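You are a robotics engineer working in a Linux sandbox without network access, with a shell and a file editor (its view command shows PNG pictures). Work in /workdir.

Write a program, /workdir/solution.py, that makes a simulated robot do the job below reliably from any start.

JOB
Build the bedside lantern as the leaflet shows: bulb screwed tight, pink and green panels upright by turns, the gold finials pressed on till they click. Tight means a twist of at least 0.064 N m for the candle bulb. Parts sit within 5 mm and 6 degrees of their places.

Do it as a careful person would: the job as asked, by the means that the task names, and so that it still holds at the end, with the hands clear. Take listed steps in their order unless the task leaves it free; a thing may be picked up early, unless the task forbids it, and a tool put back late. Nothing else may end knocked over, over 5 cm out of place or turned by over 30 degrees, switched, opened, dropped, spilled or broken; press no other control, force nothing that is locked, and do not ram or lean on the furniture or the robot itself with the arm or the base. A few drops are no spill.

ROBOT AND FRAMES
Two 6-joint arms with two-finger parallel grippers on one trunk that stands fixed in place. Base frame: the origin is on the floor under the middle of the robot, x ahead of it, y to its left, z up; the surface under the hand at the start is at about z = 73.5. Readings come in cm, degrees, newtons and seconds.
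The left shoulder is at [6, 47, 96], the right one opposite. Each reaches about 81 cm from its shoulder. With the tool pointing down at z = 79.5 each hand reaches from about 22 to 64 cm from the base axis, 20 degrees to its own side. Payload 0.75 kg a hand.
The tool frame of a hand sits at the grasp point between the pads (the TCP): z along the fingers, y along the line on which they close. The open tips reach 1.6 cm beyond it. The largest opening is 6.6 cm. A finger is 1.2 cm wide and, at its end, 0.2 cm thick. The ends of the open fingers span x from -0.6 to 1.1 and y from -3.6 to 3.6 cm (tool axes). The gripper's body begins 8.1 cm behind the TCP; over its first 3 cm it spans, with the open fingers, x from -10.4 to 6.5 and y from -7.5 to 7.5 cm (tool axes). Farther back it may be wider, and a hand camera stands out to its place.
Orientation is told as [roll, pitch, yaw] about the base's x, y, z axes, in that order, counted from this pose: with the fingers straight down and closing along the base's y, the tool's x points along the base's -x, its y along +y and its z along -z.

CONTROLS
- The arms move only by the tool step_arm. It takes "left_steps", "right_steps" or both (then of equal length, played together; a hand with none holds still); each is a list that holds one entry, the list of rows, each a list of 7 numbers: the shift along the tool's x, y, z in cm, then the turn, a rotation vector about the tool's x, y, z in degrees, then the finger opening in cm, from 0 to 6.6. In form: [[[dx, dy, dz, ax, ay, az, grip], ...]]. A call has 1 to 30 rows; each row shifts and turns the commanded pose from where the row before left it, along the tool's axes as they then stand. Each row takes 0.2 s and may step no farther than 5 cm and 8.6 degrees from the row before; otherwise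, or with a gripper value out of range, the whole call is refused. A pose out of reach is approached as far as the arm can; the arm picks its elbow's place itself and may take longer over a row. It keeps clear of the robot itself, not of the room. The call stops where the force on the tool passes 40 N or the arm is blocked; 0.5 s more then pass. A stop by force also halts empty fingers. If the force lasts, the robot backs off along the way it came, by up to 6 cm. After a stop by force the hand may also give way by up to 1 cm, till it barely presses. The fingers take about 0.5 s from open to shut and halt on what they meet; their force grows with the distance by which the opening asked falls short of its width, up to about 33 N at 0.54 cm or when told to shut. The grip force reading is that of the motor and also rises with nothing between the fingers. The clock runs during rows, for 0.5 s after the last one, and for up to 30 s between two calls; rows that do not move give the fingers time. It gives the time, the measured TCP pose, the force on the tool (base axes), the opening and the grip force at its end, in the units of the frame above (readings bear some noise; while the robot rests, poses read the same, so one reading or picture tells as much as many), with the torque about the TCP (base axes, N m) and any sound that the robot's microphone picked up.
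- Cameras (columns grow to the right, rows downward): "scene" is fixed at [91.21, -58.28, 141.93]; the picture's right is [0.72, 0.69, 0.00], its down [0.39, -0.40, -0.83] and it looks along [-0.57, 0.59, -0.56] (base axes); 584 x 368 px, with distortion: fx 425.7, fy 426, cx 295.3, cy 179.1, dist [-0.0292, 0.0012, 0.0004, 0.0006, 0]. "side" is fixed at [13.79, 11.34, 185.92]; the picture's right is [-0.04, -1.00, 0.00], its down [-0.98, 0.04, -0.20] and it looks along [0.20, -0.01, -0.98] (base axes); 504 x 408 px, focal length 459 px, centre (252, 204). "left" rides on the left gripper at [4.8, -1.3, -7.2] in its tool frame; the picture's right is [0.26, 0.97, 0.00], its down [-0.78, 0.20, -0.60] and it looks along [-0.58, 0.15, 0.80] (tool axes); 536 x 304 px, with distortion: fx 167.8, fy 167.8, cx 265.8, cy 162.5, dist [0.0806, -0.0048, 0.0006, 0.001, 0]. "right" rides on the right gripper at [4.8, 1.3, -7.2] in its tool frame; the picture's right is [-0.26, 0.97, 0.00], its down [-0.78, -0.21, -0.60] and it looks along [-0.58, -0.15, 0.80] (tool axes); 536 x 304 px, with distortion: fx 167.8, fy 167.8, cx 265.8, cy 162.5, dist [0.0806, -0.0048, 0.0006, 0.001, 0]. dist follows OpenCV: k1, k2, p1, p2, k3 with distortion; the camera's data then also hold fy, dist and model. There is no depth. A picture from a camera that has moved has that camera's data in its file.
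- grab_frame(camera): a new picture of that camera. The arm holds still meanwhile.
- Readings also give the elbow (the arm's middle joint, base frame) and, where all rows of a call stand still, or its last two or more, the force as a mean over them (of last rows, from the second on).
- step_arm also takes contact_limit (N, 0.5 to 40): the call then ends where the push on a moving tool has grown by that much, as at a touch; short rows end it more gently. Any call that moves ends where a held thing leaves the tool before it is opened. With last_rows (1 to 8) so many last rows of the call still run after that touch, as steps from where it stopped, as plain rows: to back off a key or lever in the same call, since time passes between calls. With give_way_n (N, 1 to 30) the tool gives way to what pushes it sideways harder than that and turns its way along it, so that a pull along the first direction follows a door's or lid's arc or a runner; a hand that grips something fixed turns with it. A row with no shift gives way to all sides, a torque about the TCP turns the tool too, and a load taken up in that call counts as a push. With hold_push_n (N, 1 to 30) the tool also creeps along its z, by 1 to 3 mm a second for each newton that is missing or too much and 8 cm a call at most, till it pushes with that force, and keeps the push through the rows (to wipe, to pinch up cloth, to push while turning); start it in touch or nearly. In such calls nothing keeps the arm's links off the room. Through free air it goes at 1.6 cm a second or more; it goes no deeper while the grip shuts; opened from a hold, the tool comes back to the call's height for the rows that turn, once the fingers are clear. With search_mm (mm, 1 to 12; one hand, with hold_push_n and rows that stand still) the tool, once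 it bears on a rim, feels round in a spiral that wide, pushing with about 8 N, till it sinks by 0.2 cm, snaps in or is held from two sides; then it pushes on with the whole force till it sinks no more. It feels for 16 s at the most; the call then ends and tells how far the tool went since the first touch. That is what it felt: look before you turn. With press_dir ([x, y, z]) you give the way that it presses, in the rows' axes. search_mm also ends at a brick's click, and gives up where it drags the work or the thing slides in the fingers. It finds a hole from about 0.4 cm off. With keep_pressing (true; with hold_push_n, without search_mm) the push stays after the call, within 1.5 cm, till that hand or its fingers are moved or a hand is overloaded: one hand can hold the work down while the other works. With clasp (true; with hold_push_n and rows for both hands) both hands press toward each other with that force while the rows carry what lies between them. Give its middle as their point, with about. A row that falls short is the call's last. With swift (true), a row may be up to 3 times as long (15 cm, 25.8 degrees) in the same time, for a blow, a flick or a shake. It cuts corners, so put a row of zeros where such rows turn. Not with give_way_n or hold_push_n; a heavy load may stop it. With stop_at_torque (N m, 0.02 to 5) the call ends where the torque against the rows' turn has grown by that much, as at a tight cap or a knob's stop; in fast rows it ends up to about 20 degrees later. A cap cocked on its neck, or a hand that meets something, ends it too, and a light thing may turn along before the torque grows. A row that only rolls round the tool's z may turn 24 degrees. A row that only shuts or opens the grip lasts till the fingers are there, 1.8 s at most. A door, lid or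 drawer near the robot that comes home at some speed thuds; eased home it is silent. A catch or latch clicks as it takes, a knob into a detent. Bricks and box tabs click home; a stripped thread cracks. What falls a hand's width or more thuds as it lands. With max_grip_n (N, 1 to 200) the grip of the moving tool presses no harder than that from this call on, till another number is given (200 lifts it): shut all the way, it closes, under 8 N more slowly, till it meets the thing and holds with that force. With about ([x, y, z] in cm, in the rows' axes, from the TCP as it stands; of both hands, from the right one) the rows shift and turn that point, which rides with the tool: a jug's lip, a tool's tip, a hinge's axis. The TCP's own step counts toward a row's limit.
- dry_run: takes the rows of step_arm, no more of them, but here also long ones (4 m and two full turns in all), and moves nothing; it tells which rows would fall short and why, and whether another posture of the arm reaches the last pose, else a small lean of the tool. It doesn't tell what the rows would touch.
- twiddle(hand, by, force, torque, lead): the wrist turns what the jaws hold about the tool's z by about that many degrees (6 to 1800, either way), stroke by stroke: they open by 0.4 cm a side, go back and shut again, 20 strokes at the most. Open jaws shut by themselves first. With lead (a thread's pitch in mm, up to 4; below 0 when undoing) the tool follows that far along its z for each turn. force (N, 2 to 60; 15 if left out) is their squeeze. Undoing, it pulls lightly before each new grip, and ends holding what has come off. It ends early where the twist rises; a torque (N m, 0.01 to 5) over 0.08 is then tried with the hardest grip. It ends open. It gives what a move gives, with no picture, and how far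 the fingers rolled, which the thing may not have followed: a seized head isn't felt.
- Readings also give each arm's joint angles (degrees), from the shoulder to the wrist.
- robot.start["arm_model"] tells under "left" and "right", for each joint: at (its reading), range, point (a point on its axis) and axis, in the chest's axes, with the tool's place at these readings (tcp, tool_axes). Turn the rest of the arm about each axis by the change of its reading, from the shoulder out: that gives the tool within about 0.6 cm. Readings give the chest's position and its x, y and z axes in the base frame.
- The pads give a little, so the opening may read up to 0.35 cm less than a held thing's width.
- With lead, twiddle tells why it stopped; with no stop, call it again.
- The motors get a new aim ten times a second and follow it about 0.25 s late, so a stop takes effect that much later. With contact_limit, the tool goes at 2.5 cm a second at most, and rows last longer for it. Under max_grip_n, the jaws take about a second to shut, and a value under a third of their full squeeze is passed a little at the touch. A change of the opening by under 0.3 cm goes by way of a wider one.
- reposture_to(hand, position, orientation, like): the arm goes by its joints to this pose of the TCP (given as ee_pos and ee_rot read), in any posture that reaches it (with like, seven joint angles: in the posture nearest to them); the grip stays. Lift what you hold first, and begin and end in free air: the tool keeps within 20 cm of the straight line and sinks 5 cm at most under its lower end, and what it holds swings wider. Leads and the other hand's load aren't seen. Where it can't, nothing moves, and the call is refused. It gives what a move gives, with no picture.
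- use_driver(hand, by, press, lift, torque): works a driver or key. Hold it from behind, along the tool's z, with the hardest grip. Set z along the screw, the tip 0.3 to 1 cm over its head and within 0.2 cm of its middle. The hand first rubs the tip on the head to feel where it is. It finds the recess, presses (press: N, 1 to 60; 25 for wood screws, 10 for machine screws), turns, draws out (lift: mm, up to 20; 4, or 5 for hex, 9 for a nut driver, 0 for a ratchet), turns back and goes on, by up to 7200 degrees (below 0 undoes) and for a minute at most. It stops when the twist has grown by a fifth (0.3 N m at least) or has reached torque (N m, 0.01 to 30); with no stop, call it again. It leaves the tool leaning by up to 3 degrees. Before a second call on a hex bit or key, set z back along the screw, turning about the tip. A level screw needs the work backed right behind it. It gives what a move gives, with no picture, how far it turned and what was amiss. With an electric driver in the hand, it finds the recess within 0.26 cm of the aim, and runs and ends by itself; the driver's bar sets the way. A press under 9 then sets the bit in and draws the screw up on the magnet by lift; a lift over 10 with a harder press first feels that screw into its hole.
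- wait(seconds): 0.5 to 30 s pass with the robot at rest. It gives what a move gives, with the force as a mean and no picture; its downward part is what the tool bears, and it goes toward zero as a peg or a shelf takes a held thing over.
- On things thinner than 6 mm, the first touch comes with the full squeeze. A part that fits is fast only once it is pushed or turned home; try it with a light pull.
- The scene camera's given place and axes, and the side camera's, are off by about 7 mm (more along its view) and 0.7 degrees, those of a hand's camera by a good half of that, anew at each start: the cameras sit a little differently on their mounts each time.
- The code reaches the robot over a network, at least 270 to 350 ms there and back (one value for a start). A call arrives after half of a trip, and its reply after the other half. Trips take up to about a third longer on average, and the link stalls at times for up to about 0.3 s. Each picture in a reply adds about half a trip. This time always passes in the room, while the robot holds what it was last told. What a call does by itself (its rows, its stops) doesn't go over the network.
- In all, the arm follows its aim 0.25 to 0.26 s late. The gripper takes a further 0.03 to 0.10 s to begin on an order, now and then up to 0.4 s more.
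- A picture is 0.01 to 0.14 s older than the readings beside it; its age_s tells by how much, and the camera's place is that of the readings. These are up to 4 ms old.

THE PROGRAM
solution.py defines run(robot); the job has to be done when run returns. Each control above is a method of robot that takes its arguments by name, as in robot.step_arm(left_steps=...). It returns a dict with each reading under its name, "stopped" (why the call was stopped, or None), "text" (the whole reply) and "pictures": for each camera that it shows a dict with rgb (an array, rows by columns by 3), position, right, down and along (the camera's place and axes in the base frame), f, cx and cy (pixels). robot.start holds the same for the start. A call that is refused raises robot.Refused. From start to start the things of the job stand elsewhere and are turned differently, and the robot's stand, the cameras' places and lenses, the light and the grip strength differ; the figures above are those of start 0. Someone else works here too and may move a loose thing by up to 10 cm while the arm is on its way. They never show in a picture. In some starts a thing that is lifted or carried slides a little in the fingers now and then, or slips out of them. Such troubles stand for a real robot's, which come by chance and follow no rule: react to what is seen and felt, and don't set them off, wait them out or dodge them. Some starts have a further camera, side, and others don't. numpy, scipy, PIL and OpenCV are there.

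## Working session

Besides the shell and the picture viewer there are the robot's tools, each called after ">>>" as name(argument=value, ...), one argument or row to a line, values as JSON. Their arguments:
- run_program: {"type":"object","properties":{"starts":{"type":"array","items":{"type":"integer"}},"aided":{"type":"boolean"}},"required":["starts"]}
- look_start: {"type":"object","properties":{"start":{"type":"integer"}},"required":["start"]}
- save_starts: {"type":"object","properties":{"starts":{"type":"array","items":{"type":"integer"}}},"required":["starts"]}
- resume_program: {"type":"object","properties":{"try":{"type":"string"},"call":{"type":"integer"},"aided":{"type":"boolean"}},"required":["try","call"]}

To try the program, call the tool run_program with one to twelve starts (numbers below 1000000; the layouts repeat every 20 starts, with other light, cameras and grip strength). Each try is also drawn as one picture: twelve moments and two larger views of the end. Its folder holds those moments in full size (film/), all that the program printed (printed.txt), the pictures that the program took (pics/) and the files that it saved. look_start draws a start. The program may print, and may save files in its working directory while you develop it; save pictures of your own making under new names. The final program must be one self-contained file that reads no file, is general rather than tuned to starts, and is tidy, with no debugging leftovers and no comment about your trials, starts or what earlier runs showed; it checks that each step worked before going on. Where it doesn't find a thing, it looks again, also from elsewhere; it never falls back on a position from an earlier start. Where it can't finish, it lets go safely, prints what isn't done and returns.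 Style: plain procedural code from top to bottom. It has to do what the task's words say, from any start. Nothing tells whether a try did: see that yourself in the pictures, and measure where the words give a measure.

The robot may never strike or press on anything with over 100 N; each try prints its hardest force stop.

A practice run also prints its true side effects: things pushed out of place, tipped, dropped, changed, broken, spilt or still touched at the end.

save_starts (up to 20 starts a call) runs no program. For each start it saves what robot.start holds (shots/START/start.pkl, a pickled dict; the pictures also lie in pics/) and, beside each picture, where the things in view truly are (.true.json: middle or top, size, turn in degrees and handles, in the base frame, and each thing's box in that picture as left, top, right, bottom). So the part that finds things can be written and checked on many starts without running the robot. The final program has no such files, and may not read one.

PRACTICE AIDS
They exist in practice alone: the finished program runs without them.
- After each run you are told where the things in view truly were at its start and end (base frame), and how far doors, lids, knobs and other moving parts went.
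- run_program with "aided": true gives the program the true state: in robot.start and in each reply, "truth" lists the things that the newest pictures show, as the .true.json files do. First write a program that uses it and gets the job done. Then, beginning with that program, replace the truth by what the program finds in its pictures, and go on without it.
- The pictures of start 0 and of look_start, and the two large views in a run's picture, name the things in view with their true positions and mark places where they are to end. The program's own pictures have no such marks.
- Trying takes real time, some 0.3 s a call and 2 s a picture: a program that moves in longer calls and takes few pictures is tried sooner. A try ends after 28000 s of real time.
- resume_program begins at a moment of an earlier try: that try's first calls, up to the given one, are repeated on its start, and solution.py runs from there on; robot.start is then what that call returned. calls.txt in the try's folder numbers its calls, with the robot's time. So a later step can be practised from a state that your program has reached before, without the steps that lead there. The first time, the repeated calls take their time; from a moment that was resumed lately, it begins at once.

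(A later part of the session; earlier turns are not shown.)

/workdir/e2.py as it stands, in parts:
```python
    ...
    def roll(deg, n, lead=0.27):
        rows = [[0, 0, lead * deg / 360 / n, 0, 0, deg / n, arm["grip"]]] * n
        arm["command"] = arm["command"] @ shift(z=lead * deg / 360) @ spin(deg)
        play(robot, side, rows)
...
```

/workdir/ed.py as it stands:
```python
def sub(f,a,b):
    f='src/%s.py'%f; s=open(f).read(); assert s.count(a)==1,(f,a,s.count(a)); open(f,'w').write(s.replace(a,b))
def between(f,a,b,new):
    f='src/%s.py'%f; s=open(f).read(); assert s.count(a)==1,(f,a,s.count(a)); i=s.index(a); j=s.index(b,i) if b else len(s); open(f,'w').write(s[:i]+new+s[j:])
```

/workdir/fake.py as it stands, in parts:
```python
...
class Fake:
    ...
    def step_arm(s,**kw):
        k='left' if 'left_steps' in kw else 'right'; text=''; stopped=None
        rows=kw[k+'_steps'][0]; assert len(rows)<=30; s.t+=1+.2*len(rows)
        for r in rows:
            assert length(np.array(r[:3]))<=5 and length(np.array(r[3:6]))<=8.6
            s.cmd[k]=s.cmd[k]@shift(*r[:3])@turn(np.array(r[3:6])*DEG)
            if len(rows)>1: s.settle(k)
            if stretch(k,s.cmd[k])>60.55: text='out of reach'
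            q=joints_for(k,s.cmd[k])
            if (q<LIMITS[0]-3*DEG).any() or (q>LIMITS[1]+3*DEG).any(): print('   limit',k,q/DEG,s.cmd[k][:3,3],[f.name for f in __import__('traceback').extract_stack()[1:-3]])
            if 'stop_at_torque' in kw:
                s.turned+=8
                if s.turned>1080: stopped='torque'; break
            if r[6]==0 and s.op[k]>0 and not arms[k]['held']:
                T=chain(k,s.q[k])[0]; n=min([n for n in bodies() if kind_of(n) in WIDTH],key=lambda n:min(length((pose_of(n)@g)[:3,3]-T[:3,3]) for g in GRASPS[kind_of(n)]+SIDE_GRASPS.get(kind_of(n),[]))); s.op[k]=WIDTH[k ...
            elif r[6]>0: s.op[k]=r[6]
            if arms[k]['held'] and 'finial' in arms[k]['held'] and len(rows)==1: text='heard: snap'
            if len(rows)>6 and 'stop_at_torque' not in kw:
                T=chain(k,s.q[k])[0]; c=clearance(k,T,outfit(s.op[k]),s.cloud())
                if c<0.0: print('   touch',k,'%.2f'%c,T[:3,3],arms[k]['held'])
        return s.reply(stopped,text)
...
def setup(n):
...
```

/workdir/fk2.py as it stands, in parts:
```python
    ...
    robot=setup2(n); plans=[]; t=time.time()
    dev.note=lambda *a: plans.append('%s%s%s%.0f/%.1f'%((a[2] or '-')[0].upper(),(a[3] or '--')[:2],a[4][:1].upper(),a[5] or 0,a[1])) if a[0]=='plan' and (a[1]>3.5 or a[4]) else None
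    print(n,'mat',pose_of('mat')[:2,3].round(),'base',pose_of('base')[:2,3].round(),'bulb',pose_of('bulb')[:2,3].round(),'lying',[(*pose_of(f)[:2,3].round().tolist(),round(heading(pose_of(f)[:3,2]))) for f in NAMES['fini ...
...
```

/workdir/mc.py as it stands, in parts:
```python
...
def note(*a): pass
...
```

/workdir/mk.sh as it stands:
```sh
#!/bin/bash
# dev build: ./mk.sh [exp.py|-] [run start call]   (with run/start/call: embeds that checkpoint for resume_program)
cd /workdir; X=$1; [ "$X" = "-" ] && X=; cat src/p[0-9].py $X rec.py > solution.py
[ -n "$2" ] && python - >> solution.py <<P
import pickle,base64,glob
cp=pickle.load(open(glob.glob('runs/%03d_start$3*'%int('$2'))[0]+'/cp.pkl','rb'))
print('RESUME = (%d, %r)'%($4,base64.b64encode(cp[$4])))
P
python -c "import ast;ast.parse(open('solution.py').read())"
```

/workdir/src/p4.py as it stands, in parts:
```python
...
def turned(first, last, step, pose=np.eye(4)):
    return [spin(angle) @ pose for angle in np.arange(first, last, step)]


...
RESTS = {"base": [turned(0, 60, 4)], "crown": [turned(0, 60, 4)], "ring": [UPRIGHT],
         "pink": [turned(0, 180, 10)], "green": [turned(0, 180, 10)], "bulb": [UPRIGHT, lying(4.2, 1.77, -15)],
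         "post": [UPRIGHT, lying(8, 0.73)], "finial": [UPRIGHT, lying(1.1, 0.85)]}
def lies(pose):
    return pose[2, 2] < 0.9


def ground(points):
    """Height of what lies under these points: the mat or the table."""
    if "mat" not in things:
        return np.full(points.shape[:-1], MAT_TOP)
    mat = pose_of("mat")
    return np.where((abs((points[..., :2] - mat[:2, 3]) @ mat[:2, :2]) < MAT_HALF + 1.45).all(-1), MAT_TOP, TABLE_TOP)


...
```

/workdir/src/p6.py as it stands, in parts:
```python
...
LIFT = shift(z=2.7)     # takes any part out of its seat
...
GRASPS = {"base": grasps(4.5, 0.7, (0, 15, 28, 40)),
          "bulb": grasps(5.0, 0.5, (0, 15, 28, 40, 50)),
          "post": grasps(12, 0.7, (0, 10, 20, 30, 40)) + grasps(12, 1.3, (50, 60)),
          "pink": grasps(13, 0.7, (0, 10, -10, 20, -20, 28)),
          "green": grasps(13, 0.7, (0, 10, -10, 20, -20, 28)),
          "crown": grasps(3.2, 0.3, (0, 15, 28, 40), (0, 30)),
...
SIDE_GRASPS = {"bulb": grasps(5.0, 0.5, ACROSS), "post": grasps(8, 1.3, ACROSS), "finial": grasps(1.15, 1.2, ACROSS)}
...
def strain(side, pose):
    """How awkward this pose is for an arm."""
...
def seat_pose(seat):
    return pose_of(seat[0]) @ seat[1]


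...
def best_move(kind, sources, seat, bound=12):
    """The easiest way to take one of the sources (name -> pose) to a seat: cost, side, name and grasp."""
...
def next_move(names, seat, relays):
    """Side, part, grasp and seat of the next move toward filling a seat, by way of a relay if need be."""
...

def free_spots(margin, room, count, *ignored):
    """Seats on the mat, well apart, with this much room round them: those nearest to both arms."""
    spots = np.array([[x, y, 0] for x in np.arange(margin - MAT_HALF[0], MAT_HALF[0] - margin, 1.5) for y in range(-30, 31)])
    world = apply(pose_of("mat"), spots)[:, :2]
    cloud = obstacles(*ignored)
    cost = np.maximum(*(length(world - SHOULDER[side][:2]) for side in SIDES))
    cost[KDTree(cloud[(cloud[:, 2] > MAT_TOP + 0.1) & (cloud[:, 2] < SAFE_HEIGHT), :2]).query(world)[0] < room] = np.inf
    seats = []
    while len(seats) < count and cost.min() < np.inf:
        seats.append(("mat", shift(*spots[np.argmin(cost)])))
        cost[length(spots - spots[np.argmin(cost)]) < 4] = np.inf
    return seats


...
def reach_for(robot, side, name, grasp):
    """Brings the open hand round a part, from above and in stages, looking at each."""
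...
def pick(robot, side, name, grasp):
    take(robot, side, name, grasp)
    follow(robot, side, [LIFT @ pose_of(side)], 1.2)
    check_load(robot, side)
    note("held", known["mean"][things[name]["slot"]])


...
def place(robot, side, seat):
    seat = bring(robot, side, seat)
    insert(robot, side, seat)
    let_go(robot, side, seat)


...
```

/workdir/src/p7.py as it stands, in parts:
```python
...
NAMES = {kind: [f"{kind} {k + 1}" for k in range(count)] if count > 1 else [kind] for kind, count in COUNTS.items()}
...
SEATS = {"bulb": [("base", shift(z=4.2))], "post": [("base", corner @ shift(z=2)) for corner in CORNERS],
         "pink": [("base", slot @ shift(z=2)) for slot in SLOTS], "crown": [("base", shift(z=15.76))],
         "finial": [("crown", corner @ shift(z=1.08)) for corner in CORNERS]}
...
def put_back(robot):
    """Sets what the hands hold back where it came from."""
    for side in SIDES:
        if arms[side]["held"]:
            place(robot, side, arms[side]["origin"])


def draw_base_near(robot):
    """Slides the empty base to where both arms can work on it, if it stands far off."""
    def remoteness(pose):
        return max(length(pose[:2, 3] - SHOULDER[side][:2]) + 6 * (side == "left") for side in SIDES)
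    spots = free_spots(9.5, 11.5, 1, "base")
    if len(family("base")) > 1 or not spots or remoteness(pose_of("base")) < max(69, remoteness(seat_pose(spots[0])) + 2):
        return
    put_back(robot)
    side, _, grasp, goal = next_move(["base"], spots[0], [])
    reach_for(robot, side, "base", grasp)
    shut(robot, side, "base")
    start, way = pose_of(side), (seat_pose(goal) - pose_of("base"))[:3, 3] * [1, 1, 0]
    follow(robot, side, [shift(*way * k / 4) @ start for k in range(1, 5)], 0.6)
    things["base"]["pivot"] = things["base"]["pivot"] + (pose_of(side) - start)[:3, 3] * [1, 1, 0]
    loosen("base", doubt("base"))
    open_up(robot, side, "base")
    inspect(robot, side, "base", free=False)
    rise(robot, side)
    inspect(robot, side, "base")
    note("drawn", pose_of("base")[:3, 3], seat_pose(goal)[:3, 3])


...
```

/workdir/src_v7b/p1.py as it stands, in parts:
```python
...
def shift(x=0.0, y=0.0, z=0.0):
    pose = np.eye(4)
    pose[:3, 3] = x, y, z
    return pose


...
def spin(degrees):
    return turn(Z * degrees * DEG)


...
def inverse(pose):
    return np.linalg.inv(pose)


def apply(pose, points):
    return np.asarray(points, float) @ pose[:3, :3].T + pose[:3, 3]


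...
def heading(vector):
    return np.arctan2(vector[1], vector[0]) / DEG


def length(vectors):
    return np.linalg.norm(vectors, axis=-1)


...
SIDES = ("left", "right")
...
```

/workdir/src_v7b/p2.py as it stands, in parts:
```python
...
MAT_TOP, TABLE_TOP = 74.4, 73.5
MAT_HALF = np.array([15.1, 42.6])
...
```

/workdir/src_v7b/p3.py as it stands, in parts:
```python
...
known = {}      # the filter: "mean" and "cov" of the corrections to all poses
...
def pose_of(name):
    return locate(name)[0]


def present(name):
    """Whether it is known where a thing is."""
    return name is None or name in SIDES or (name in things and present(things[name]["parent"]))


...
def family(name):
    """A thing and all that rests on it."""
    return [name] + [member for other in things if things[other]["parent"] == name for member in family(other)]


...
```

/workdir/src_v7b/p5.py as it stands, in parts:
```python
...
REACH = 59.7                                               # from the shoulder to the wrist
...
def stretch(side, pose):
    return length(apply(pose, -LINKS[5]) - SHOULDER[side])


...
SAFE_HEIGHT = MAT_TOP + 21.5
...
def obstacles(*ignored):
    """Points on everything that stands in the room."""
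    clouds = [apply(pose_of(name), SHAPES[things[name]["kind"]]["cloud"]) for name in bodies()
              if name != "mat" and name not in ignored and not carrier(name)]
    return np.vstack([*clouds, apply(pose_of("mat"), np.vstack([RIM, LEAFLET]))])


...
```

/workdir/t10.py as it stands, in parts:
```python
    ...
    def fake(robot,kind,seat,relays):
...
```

```bash
cd /workdir && cat > d5.py <<'E'
from dev import *
known['berth']=0
def reach(side,P):
    best=99
    for g in GRASPS['pink']:
        for e in turned(0,360,180):
            h=P@e@g
            s=max(stretch(side,h),stretch(side,LIFT@h))
            if s<best and strain(side,h)<np.inf or (s<best and s>REACH): best=s
    return best
def excess(B):
    r=np.array([[reach(side,B@seat[1]) for side in SIDES] for seat in SEATS['pink']])
    both=r.max(1)
    return max(min(r[k,0],max(r[k,1],min(both[(k+2)%6],both[(k+4)%6]))) for k in range(6))
for h in map(int,sys.argv[1:]):
    print('h',h,' '.join('%4d'%y for y in range(-8,16,2)))
    for x in range(34,52,2): print('%4d'%x,' '.join('%4.1f'%excess(shift(x,y,MAT_TOP)@spin(h)) for y in range(-8,16,2)))
E
python d5.py 30 45 > o1.txt & python d5.py 0 15 > o2.txt; wait; paste o1.txt o2.txt
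```

```text
h 30   -8   -6   -4   -2    0    2    4    6    8   10   12   14	h 0   -8   -6   -4   -2    0    2    4    6    8   10   12   14
  34 56.9 55.4 53.9 52.3 53.1 51.8 50.4 50.3 52.1 53.8 53.3 51.6	  34 53.7 53.1 51.3 49.5 47.9 49.5 51.3 53.1 53.7 52.4 51.2 50.1
  36 58.1 56.5 54.9 53.1 54.5 53.1 51.8 51.2 52.9 54.6 54.2 52.5	  36 55.1 53.8 52.1 50.6 49.2 50.6 52.1 53.8 55.1 53.9 52.7 51.6
  38 59.1 57.4 55.7 54.5 55.9 54.5 53.3 52.2 53.8 55.5 55.2 53.5	  38 56.3 54.8 53.3 51.9 50.5 51.9 53.3 54.8 56.3 55.4 54.3 53.2
  40 60.0 58.2 56.4 56.0 57.3 56.0 54.7 53.5 54.9 56.5 56.2 54.6	  40 57.5 56.1 54.6 53.2 51.8 53.2 54.6 56.1 57.5 57.0 55.9 54.8
  42 60.7 59.0 57.2 57.5 58.7 57.5 56.3 55.1 55.9 57.5 57.2 55.6	  42 58.8 57.3 55.9 54.5 53.2 54.5 55.9 57.3 58.8 58.6 57.5 56.5
  44 61.6 59.8 58.1 59.0 60.2 59.0 57.8 56.7 57.1 58.6 58.3 56.8	  44 60.1 58.7 57.3 55.9 54.6 55.9 57.3 58.7 60.1 60.2 59.1 58.2
  46 62.4 60.7 59.4 60.5 61.7 60.5 59.4 58.3 58.3 59.8 59.5 58.0	  46 61.4 60.0 58.7 57.3 56.1 57.3 58.7 60.0 61.4 61.8 60.8 59.8
  48 63.4 61.7 61.0 62.1 63.2 62.1 61.0 59.9 59.5 61.0 60.7 59.2	  48 62.8 61.4 60.1 58.8 57.5 58.8 60.1 61.4 62.8 63.5 62.5 61.6
  50 64.3 62.7 62.6 63.7 64.8 63.7 62.6 61.5 60.8 62.2 61.9 60.5	  50 64.2 62.8 61.5 60.3 59.1 60.3 61.5 62.8 64.2 65.2 64.2 63.3
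h 45   -8   -6   -4   -2    0    2    4    6    8   10   12   14	h 15   -8   -6   -4   -2    0    2    4    6    8   10   12   14
  34 54.6 53.0 53.3 51.8 50.3 51.9 52.2 50.9 52.6 54.2 53.7 52.5	  34 55.4 53.6 52.2 51.9 50.3 51.8 53.3 52.1 53.1 52.5 50.8 49.1
  36 55.7 54.1 54.5 53.1 51.6 52.5 52.9 52.0 53.6 55.2 55.2 54.0	  36 56.1 54.3 52.9 52.5 51.6 53.1 54.5 53.5 53.8 53.4 51.6 49.9
  38 56.9 55.3 55.8 54.4 53.0 53.3 53.6 53.1 54.7 56.3 56.7 55.5	  38 56.8 55.0 53.6 53.3 53.0 54.4 55.8 55.0 54.6 54.2 52.5 50.9
  40 58.1 56.6 57.1 55.7 54.4 54.1 54.4 54.2 55.8 57.4 58.2 56.8	  40 57.6 55.8 54.4 54.1 54.4 55.7 57.1 56.5 55.5 55.2 53.5 52.2
  42 59.3 58.1 58.5 57.1 55.8 54.9 55.3 55.5 57.0 58.5 59.5 58.0	  42 58.4 56.7 55.3 54.9 55.8 57.1 58.5 58.1 56.9 56.2 54.8 53.8
  44 60.6 59.6 59.8 58.5 57.3 56.0 56.2 56.7 58.2 59.7 60.8 59.2	  44 59.3 57.6 56.2 56.0 57.3 58.5 59.8 59.6 58.5 57.5 56.5 55.5
  46 62.0 61.2 61.3 60.0 58.7 57.5 57.2 58.0 59.4 60.9 62.0 60.5	  46 60.2 58.5 57.2 57.5 58.7 60.0 61.3 61.2 60.2 59.1 58.2 57.2
  48 63.3 62.8 62.7 61.5 60.3 59.1 58.2 59.3 60.7 62.2 63.2 61.8	  48 61.2 59.5 58.2 59.1 60.3 61.5 62.7 62.8 61.8 60.8 59.9 59.0
  50 64.7 64.5 64.2 63.0 61.8 60.7 59.6 60.7 62.1 63.5 64.5 63.1	  50 62.2 60.7 59.6 60.7 61.8 63.0 64.2 64.5 63.5 62.5 61.6 60.7
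```

```bash
cd /workdir && python - <<'E'
from ed import *
between('p7','def draw_base_near(','''    reach_for(robot, side, "base", grasp)''','''def stretch_for(base):
    """How far an arm has to stretch for the hardest slot, were the base to stand so.

    The left hand takes up the panels; the right one can only have them by way of a slot that both reach."""
    hands = [[LIFT @ base @ slot @ each @ grasp for each in turned(0, 360, 180) for grasp in GRASPS["pink"]]
             for _, slot in SEATS["pink"]]
    left, right = (np.array([min(stretch(side, hand) for hand in choice) for choice in hands]) for side in SIDES)
    both = np.maximum(left, right)
    return np.minimum(left, np.maximum(right, np.minimum(np.roll(both, 2), np.roll(both, -2)))).max()


def way_for_base():
    """The short, free slide along the mat that brings the base's slots well within reach; none if they are."""
    base, room = pose_of("base"), floor_plan("base")
    if stretch_for(base) < REACH - 0.7:
        return np.zeros(3)
    ways = [way for way in map(np.array, itertools.product(range(-12, 1), range(-5, 6), [0]))
            if apply(inverse(pose_of("mat")), base[:3, 3] + way)[0] > min(7.5 - MAT_HALF[0], -length(way) * 99 * 0 - 7.6)
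            and room.query(np.linspace(0, way)[:, :2] + base[:2, 3])[0].min() >= min(11, room.query(base[:2, 3])[0])]
    return min(ways, default=np.zeros(3), key=lambda way: max(stretch_for(shift(*way) @ base), REACH - 1.7)
               + 0.1 * length(way) + 0.8 * (length(way) > 4.5))


def draw_base_near(robot):
    """Slides the empty base toward the robot, if it stands too far off to be built on."""
    way = way_for_base()
    if len(family("base")) > 1 or not way.any():
        return
    put_back(robot)
    side, _, grasp, _ = next_move(["base"], (None, shift(*way) @ pose_of("base")), [])
''')
sub('p7','min(7.5 - MAT_HALF[0], -length(way) * 99 * 0 - 7.6)','7.5 - MAT_HALF[0]')
sub('p7','''    start, way = pose_of(side), (seat_pose(goal) - pose_of("base"))[:3, 3] * [1, 1, 0]
''','''    start = pose_of(side)
''')
sub('p7','''    note("drawn", pose_of("base")[:3, 3], seat_pose(goal)[:3, 3])''','''    note("drawn", pose_of("base")[:3, 3], way, stretch_for(pose_of("base")))''')
sub('p6','''def free_spots(margin''','''def floor_plan(*ignored):
    """Where things stand on the table, seen from above, as a tree to search."""
    cloud = obstacles(*ignored)
    return KDTree(cloud[(cloud[:, 2] > MAT_TOP + 0.1) & (cloud[:, 2] < SAFE_HEIGHT), :2])


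def free_spots(margin''')
sub('p6','''    cloud = obstacles(*ignored)
    cost = np.maximum(''','''    cost = np.maximum(''')
sub('p6','''    cost[KDTree(cloud[(cloud[:, 2] > MAT_TOP + 0.1) & (cloud[:, 2] < SAFE_HEIGHT), :2]).query(world)[0] < room] = np.inf''','''    cost[floor_plan(*ignored).query(world)[0] < room] = np.inf''')
E
sed -n '/^def stretch_for/,/^def stroke/p' src/p7.py
sed -i "s/if a\[0\]=='plan' and (a\[1\]>3.5 or a\[4\]) else None/if a[0]=='plan' and (a[1]>3.5 or a[4]) else plans.append('DRAWN %s %.1f'%(a[2][:2],a[3])) if a[0]=='drawn' else None/" fk2.py
sed -i "s/if c<0.0: print/if c<0.0 and 'draw_base_near' not in [f.name for f in __import__('traceback').extract_stack()]: print/" fake.py
export OMP_NUM_THREADS=1 OPENBLAS_NUM_THREADS=1; (for n in 4 10 13 17 7; do python fk2.py $n $((n+1)); done) > o1.txt 2>&1 & (for n in 15 16 19 0 9; do python fk2.py $n $((n+1)); done) > o2.txt 2>&1; wait; cat o1.txt o2.txt | cut -c1-200
```

```text
def stretch_for(base):
    """How far an arm has to stretch for the hardest slot, were the base to stand so.

    The left hand takes up the panels; the right one can only have them by way of a slot that both reach."""
    hands = [[LIFT @ base @ slot @ each @ grasp for each in turned(0, 360, 180) for grasp in GRASPS["pink"]]
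             for _, slot in SEATS["pink"]]
    left, right = (np.array([min(stretch(side, hand) for hand in choice) for choice in hands]) for side in SIDES)
    both = np.maximum(left, right)
    return np.minimum(left, np.maximum(right, np.minimum(np.roll(both, 2), np.roll(both, -2)))).max()


def way_for_base():
    """The short, free slide along the mat that brings the base's slots well within reach; none if they are."""
    base, room = pose_of("base"), floor_plan("base")
    if stretch_for(base) < REACH - 0.7:
        return np.zeros(3)
    ways = [way for way in map(np.array, itertools.product(range(-12, 1), range(-5, 6), [0]))
            if apply(inverse(pose_of("mat")), base[:3, 3] + way)[0] > 7.5 - MAT_HALF[0]
            and room.query(np.linspace(0, way)[:, :2] + base[:2, 3])[0].min() >= min(11, room.query(base[:2, 3])[0])]
    return min(ways, default=np.zeros(3), key=lambda way: max(stretch_for(shift(*way) @ base), REACH - 1.7)
               + 0.1 * length(way) + 0.8 * (length(way) > 4.5))


def draw_base_near(robot):
    """Slides the empty base toward the robot, if it stands too far off to be built on."""
    way = way_for_base()
    if len(family("base")) > 1 or not way.any():
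        return
    put_back(robot)
    side, _, grasp, _ = next_move(["base"], (None, shift(*way) @ pose_of("base")), [])
    reach_for(robot, side, "base", grasp)
    shut(robot, side, "base")
    start = pose_of(side)
    follow(robot, side, [shift(*way * k / 4) @ start for k in range(1, 5)], 0.6)
    things["base"]["pivot"] = things["base"]["pivot"] + (pose_of(side) - start)[:3, 3] * [1, 1, 0]
    loosen("base", doubt("base"))
    open_up(robot, side, "base")
    inspect(robot, side, "base", free=False)
    rise(robot, side)
    inspect(robot, side, "base")
    note("drawn", pose_of("base")[:3, 3], way, stretch_for(pose_of("base")))


def stroke(robot, side):
4 mat [50.  7.] base [51.  7.] bulb [64.  8.] lying []
    DRAWN [-4  1] 58.9 LpiR0/5.4 RfiR0/3.7 RfiR0/3.4 | 1297 s cpu 26
10 mat [49. 12.] base [49. 13.] bulb [55. -2.] lying []
    DRAWN [-6  2] 57.9 RfiR0/3.5 | 1204 s cpu 24
13 mat [48. -6.] base [50. -5.] bulb [ 58. -21.] lying [(36.0, -50.0, -80)]
    DRAWN [-7  2] 57.9 LpiR10/4.3 LgrR0/4.5 | 1279 s cpu 29
17 mat [49.  7.] base [48.  7.] bulb [54. -8.] lying []
    DRAWN [-4  2] 58.0 RfiR0/3.3 | 1187 s cpu 22
7 mat [49. -4.] base [44. -4.] bulb [ 61. -17.] lying [(30.0, -39.0, -179)]
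    LpiR20/4.4 LgrR10/5.3 RfiR90/5.9 | 1298 s cpu 35
15 mat [50. 11.] base [48. 12.] bulb [55.  1.] lying [(33.0, -15.0, 179)]
    DRAWN [-1  1] 57.9 RfiR0/2.8 RfiR0/3.5 RfiR0/2.9 RfiR90/5.4 | 1305 s cpu 45
16 mat [44. -5.] base [45. -4.] bulb [ 50. -20.] lying [(28.0, -48.0, 173), (40.0, -49.0, -86)]
    DRAWN [-3  0] 57.9 LpiR20/4.4 LgrR0/5.0 LgrR0/4.9 RfiR108/6.3 | 1380 s cpu 44
19 mat [49. -3.] base [44. -3.] bulb [58. -7.] lying []
    LpiR20/4.4 LgrR0/5.6 LgrR10/5.1 | 1315 s cpu 28
0 mat [47. 10.] base [43. 10.] bulb [59. 11.] lying []
    RfiR0/3.6 RfiR0/3.2 | 1217 s cpu 24
9 mat [48.  1.] base [43.  1.] bulb [64. -8.] lying [(38.0, -43.0, -84)]
    DRAWN [-1  1] 57.7 LpiR0/4.3 | 1207 s cpu 24
```

```bash
cd /workdir && cat > lay.py <<'E'


# dev only: lay a finial down with its tip toward the robot before the job
_LAID = []
_build = build
def lay_down(robot):
    k = int(round(sum(abs(x) for x in robot.start["left_ee_pos"] + robot.start["right_ee_pos"]) * 100))
    saved = SIDE_GRASPS["finial"]; SIDE_GRASPS["finial"] = GRASPS["finial"] + saved
    try:
        names = [n for n in NAMES["finial"] if present(n) and not lies(pose_of(n))]
        room = floor_plan(); M = pose_of("mat")
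        spots = [apply(M, [x, y, 0]) for x in (-1, -4, 2, -7, 5, 8) for y in (-52, -55, -49)]
        spot = max(spots, key=lambda p: min(9, room.query(p[:2])[0]))
        seats = [(None, shift(*spot[:2], ground(spot)) @ spin(h) @ RESTS["finial"][1][0]) for h in (180, 150, -150, 90, -90)]
        for seat in seats:
            cost, side, name, grasp = best_move("finial", {n: pose_of(n) for n in names}, seat, 5)
            if side: break
        else: return
        note("LAY", cost, side, name, seat[1][:3, 3], heading(seat[1][:3, 2]))
        known["goal"] = seat; pick(robot, side, name, grasp); place(robot, side, seat)
        spots = [apply(M, [-17.9, y, 0]) for y in (-38, -34, -42, -30, -26)]
        spot = max(spots, key=lambda p: min(6, room.query(p[:2])[0]))
        seat = (None, shift(*spot[:2], TABLE_TOP) @ spin(180 + k % 21 - 10) @ RESTS["finial"][1][0])
        cost, side, name, grasp = best_move("finial", {name: pose_of(name)}, seat, 9)
        note("LAY2", cost, side, name, seat[1][:3, 3], heading(seat[1][:3, 2]))
        if side:
            known["goal"] = seat; pick(robot, side, name, grasp); place(robot, side, seat)
    finally:
        SIDE_GRASPS["finial"] = saved
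def build(robot):
    if not _LAID:
        _LAID.append(1); lay_down(robot)
    _build(robot)
E
cat > d6.py <<'E'
from fake import *
import fake
exec(open('lay.py').read())
for n in map(int,sys.argv[1:]):
    robot=setup(n); _LAID.clear()
    dev.note=fake.note=note=lambda *a: print('  ',*a) if a[0] in('LAY','LAY2','placed','drawn') else None
    print(n); lay_down(robot)
E
export OMP_NUM_THREADS=1 OPENBLAS_NUM_THREADS=1; python d6.py 12 13 14 15 16 17 > o1.txt 2>&1 &  python d6.py 18 19 0 1 2 8 > o2.txt 2>&1; wait; cat o1.txt o2.txt | cut -c1-160
```

```text
12
   LAY 1.7578167422719937 right finial 1 [ 41.8  -50.9   74.35] 90.0
   placed finial 1 [-0.01 -0.    0.  ] 0.0
   LAY2 2.488522994910486 right finial 1 [ 25.99 -24.65  74.35] -171.99999999999997
   placed finial 1 [-0.01 -0.01 -0.  ] 0.0
13
   LAY 1.9262106623896027 right finial 1 [ 31.8  -53.3   74.35] 90.0
   placed finial 1 [-0.01 -0.    0.  ] 0.0
   LAY2 9 None None [ 15.99 -39.09  74.35] -174.0
14
   LAY 1.7309725815854624 right finial 1 [ 45.56 -51.25  74.35] 90.0
   placed finial 1 [-0.01 -0.   -0.  ] 0.0
   LAY2 2.0143335636984943 right finial 1 [ 30.1  -36.62  74.35] -175.00000000000003
   placed finial 1 [-0.01 -0.    0.  ] 0.0
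15
   LAY 3.2108154756924603 right finial 1 [ 42.75 -54.85  74.35] -150.0
   placed finial 1 [-0.01  0.   -0.  ] 0.0
   LAY2 2.196209058993433 right finial 1 [ 26.   -30.36  74.35] -178.00000000000003
   placed finial 1 [-0.01 -0.    0.  ] 0.0
16
   LAY 1.6402837006507416 right finial 1 [ 41.4  -44.5   74.35] 90.0
   placed finial 1 [-0.01 -0.    0.  ] 0.0
   LAY2 2.4923571052126485 right finial 1 [ 25.6  -18.3   74.35] -175.00000000000003
   placed finial 1 [-0.01 -0.01 -0.  ] 8.537736462515939e-07
17
   LAY 1.7055561414436444 right finial 1 [ 43.   -48.9   74.35] 90.0
   placed finial 1 [-0.01 -0.   -0.  ] 0.0
   LAY2 1.8205103435695404 right finial 1 [ 27.18 -22.61  74.35] -170.0
   placed finial 1 [-0.01 -0.01 -0.  ] 0.0
18
   LAY 1.8625034038343724 right finial 1 [ 41.8  -55.3   74.35] 90.0
   placed finial 1 [-0.01 -0.    0.  ] 0.0
   LAY2 2.3192905376640396 right finial 1 [ 26.   -37.26  74.35] 177.0
   placed finial 1 [-0.01 -0.   -0.  ] 8.537736462515939e-07
19
   LAY 2.2241110386886547 right finial 1 [ 39.48 -53.28  74.35] 90.0
   placed finial 1 [-0.01 -0.    0.  ] 0.0
   LAY2 3.189070674233166 right finial 1 [ 22.39 -28.21  74.35] 174.0
   placed finial 1 [-0.01 -0.    0.  ] 0.0
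0
   LAY 1.6569402302454876 right finial 1 [ 41.8  -45.7   74.35] 90.0
   placed finial 1 [-0.01 -0.    0.  ] 0.0
   LAY2 2.5220978484672774 right finial 1 [ 25.99 -19.47  74.35] -173.00000000000003
   placed finial 1 [-0.01 -0.01 -0.  ] 0.0
1
   LAY 1.7559698826875598 right finial 1 [ 42.6  -51.3   74.35] 90.0
   placed finial 1 [-0.01 -0.    0.  ] 0.0
   LAY2 1.897724308560358 right finial 1 [ 26.79 -25.35  74.35] 172.0
   placed finial 1 [-0.01 -0.01 -0.  ] 0.0
2
   LAY 1.7491754735729927 right finial 1 [ 41.8  -50.5   74.35] 90.0
   placed finial 1 [-0.01 -0.    0.  ] 0.0
   LAY2 2.3663720441179663 right finial 1 [ 26.   -32.4   74.35] 180.0
   placed finial 1 [-0.01 -0.    0.  ] 0.0
8
   LAY 2.6635499499604487 right finial 1 [ 48.75 -59.65  74.35] -150.0
   placed finial 1 [-0.01  0.01  0.  ] 0.0
   LAY2 1.9506833096266458 right finial 1 [ 31.99 -47.37  74.35] 171.0
   placed finial 1 [-0.01  0.   -0.  ] 0.0
```

```bash
cd /workdir && ./mk.sh lay.py && rm -rf src_v8 && cp -r src src_v8
```

```text
(no output)
```

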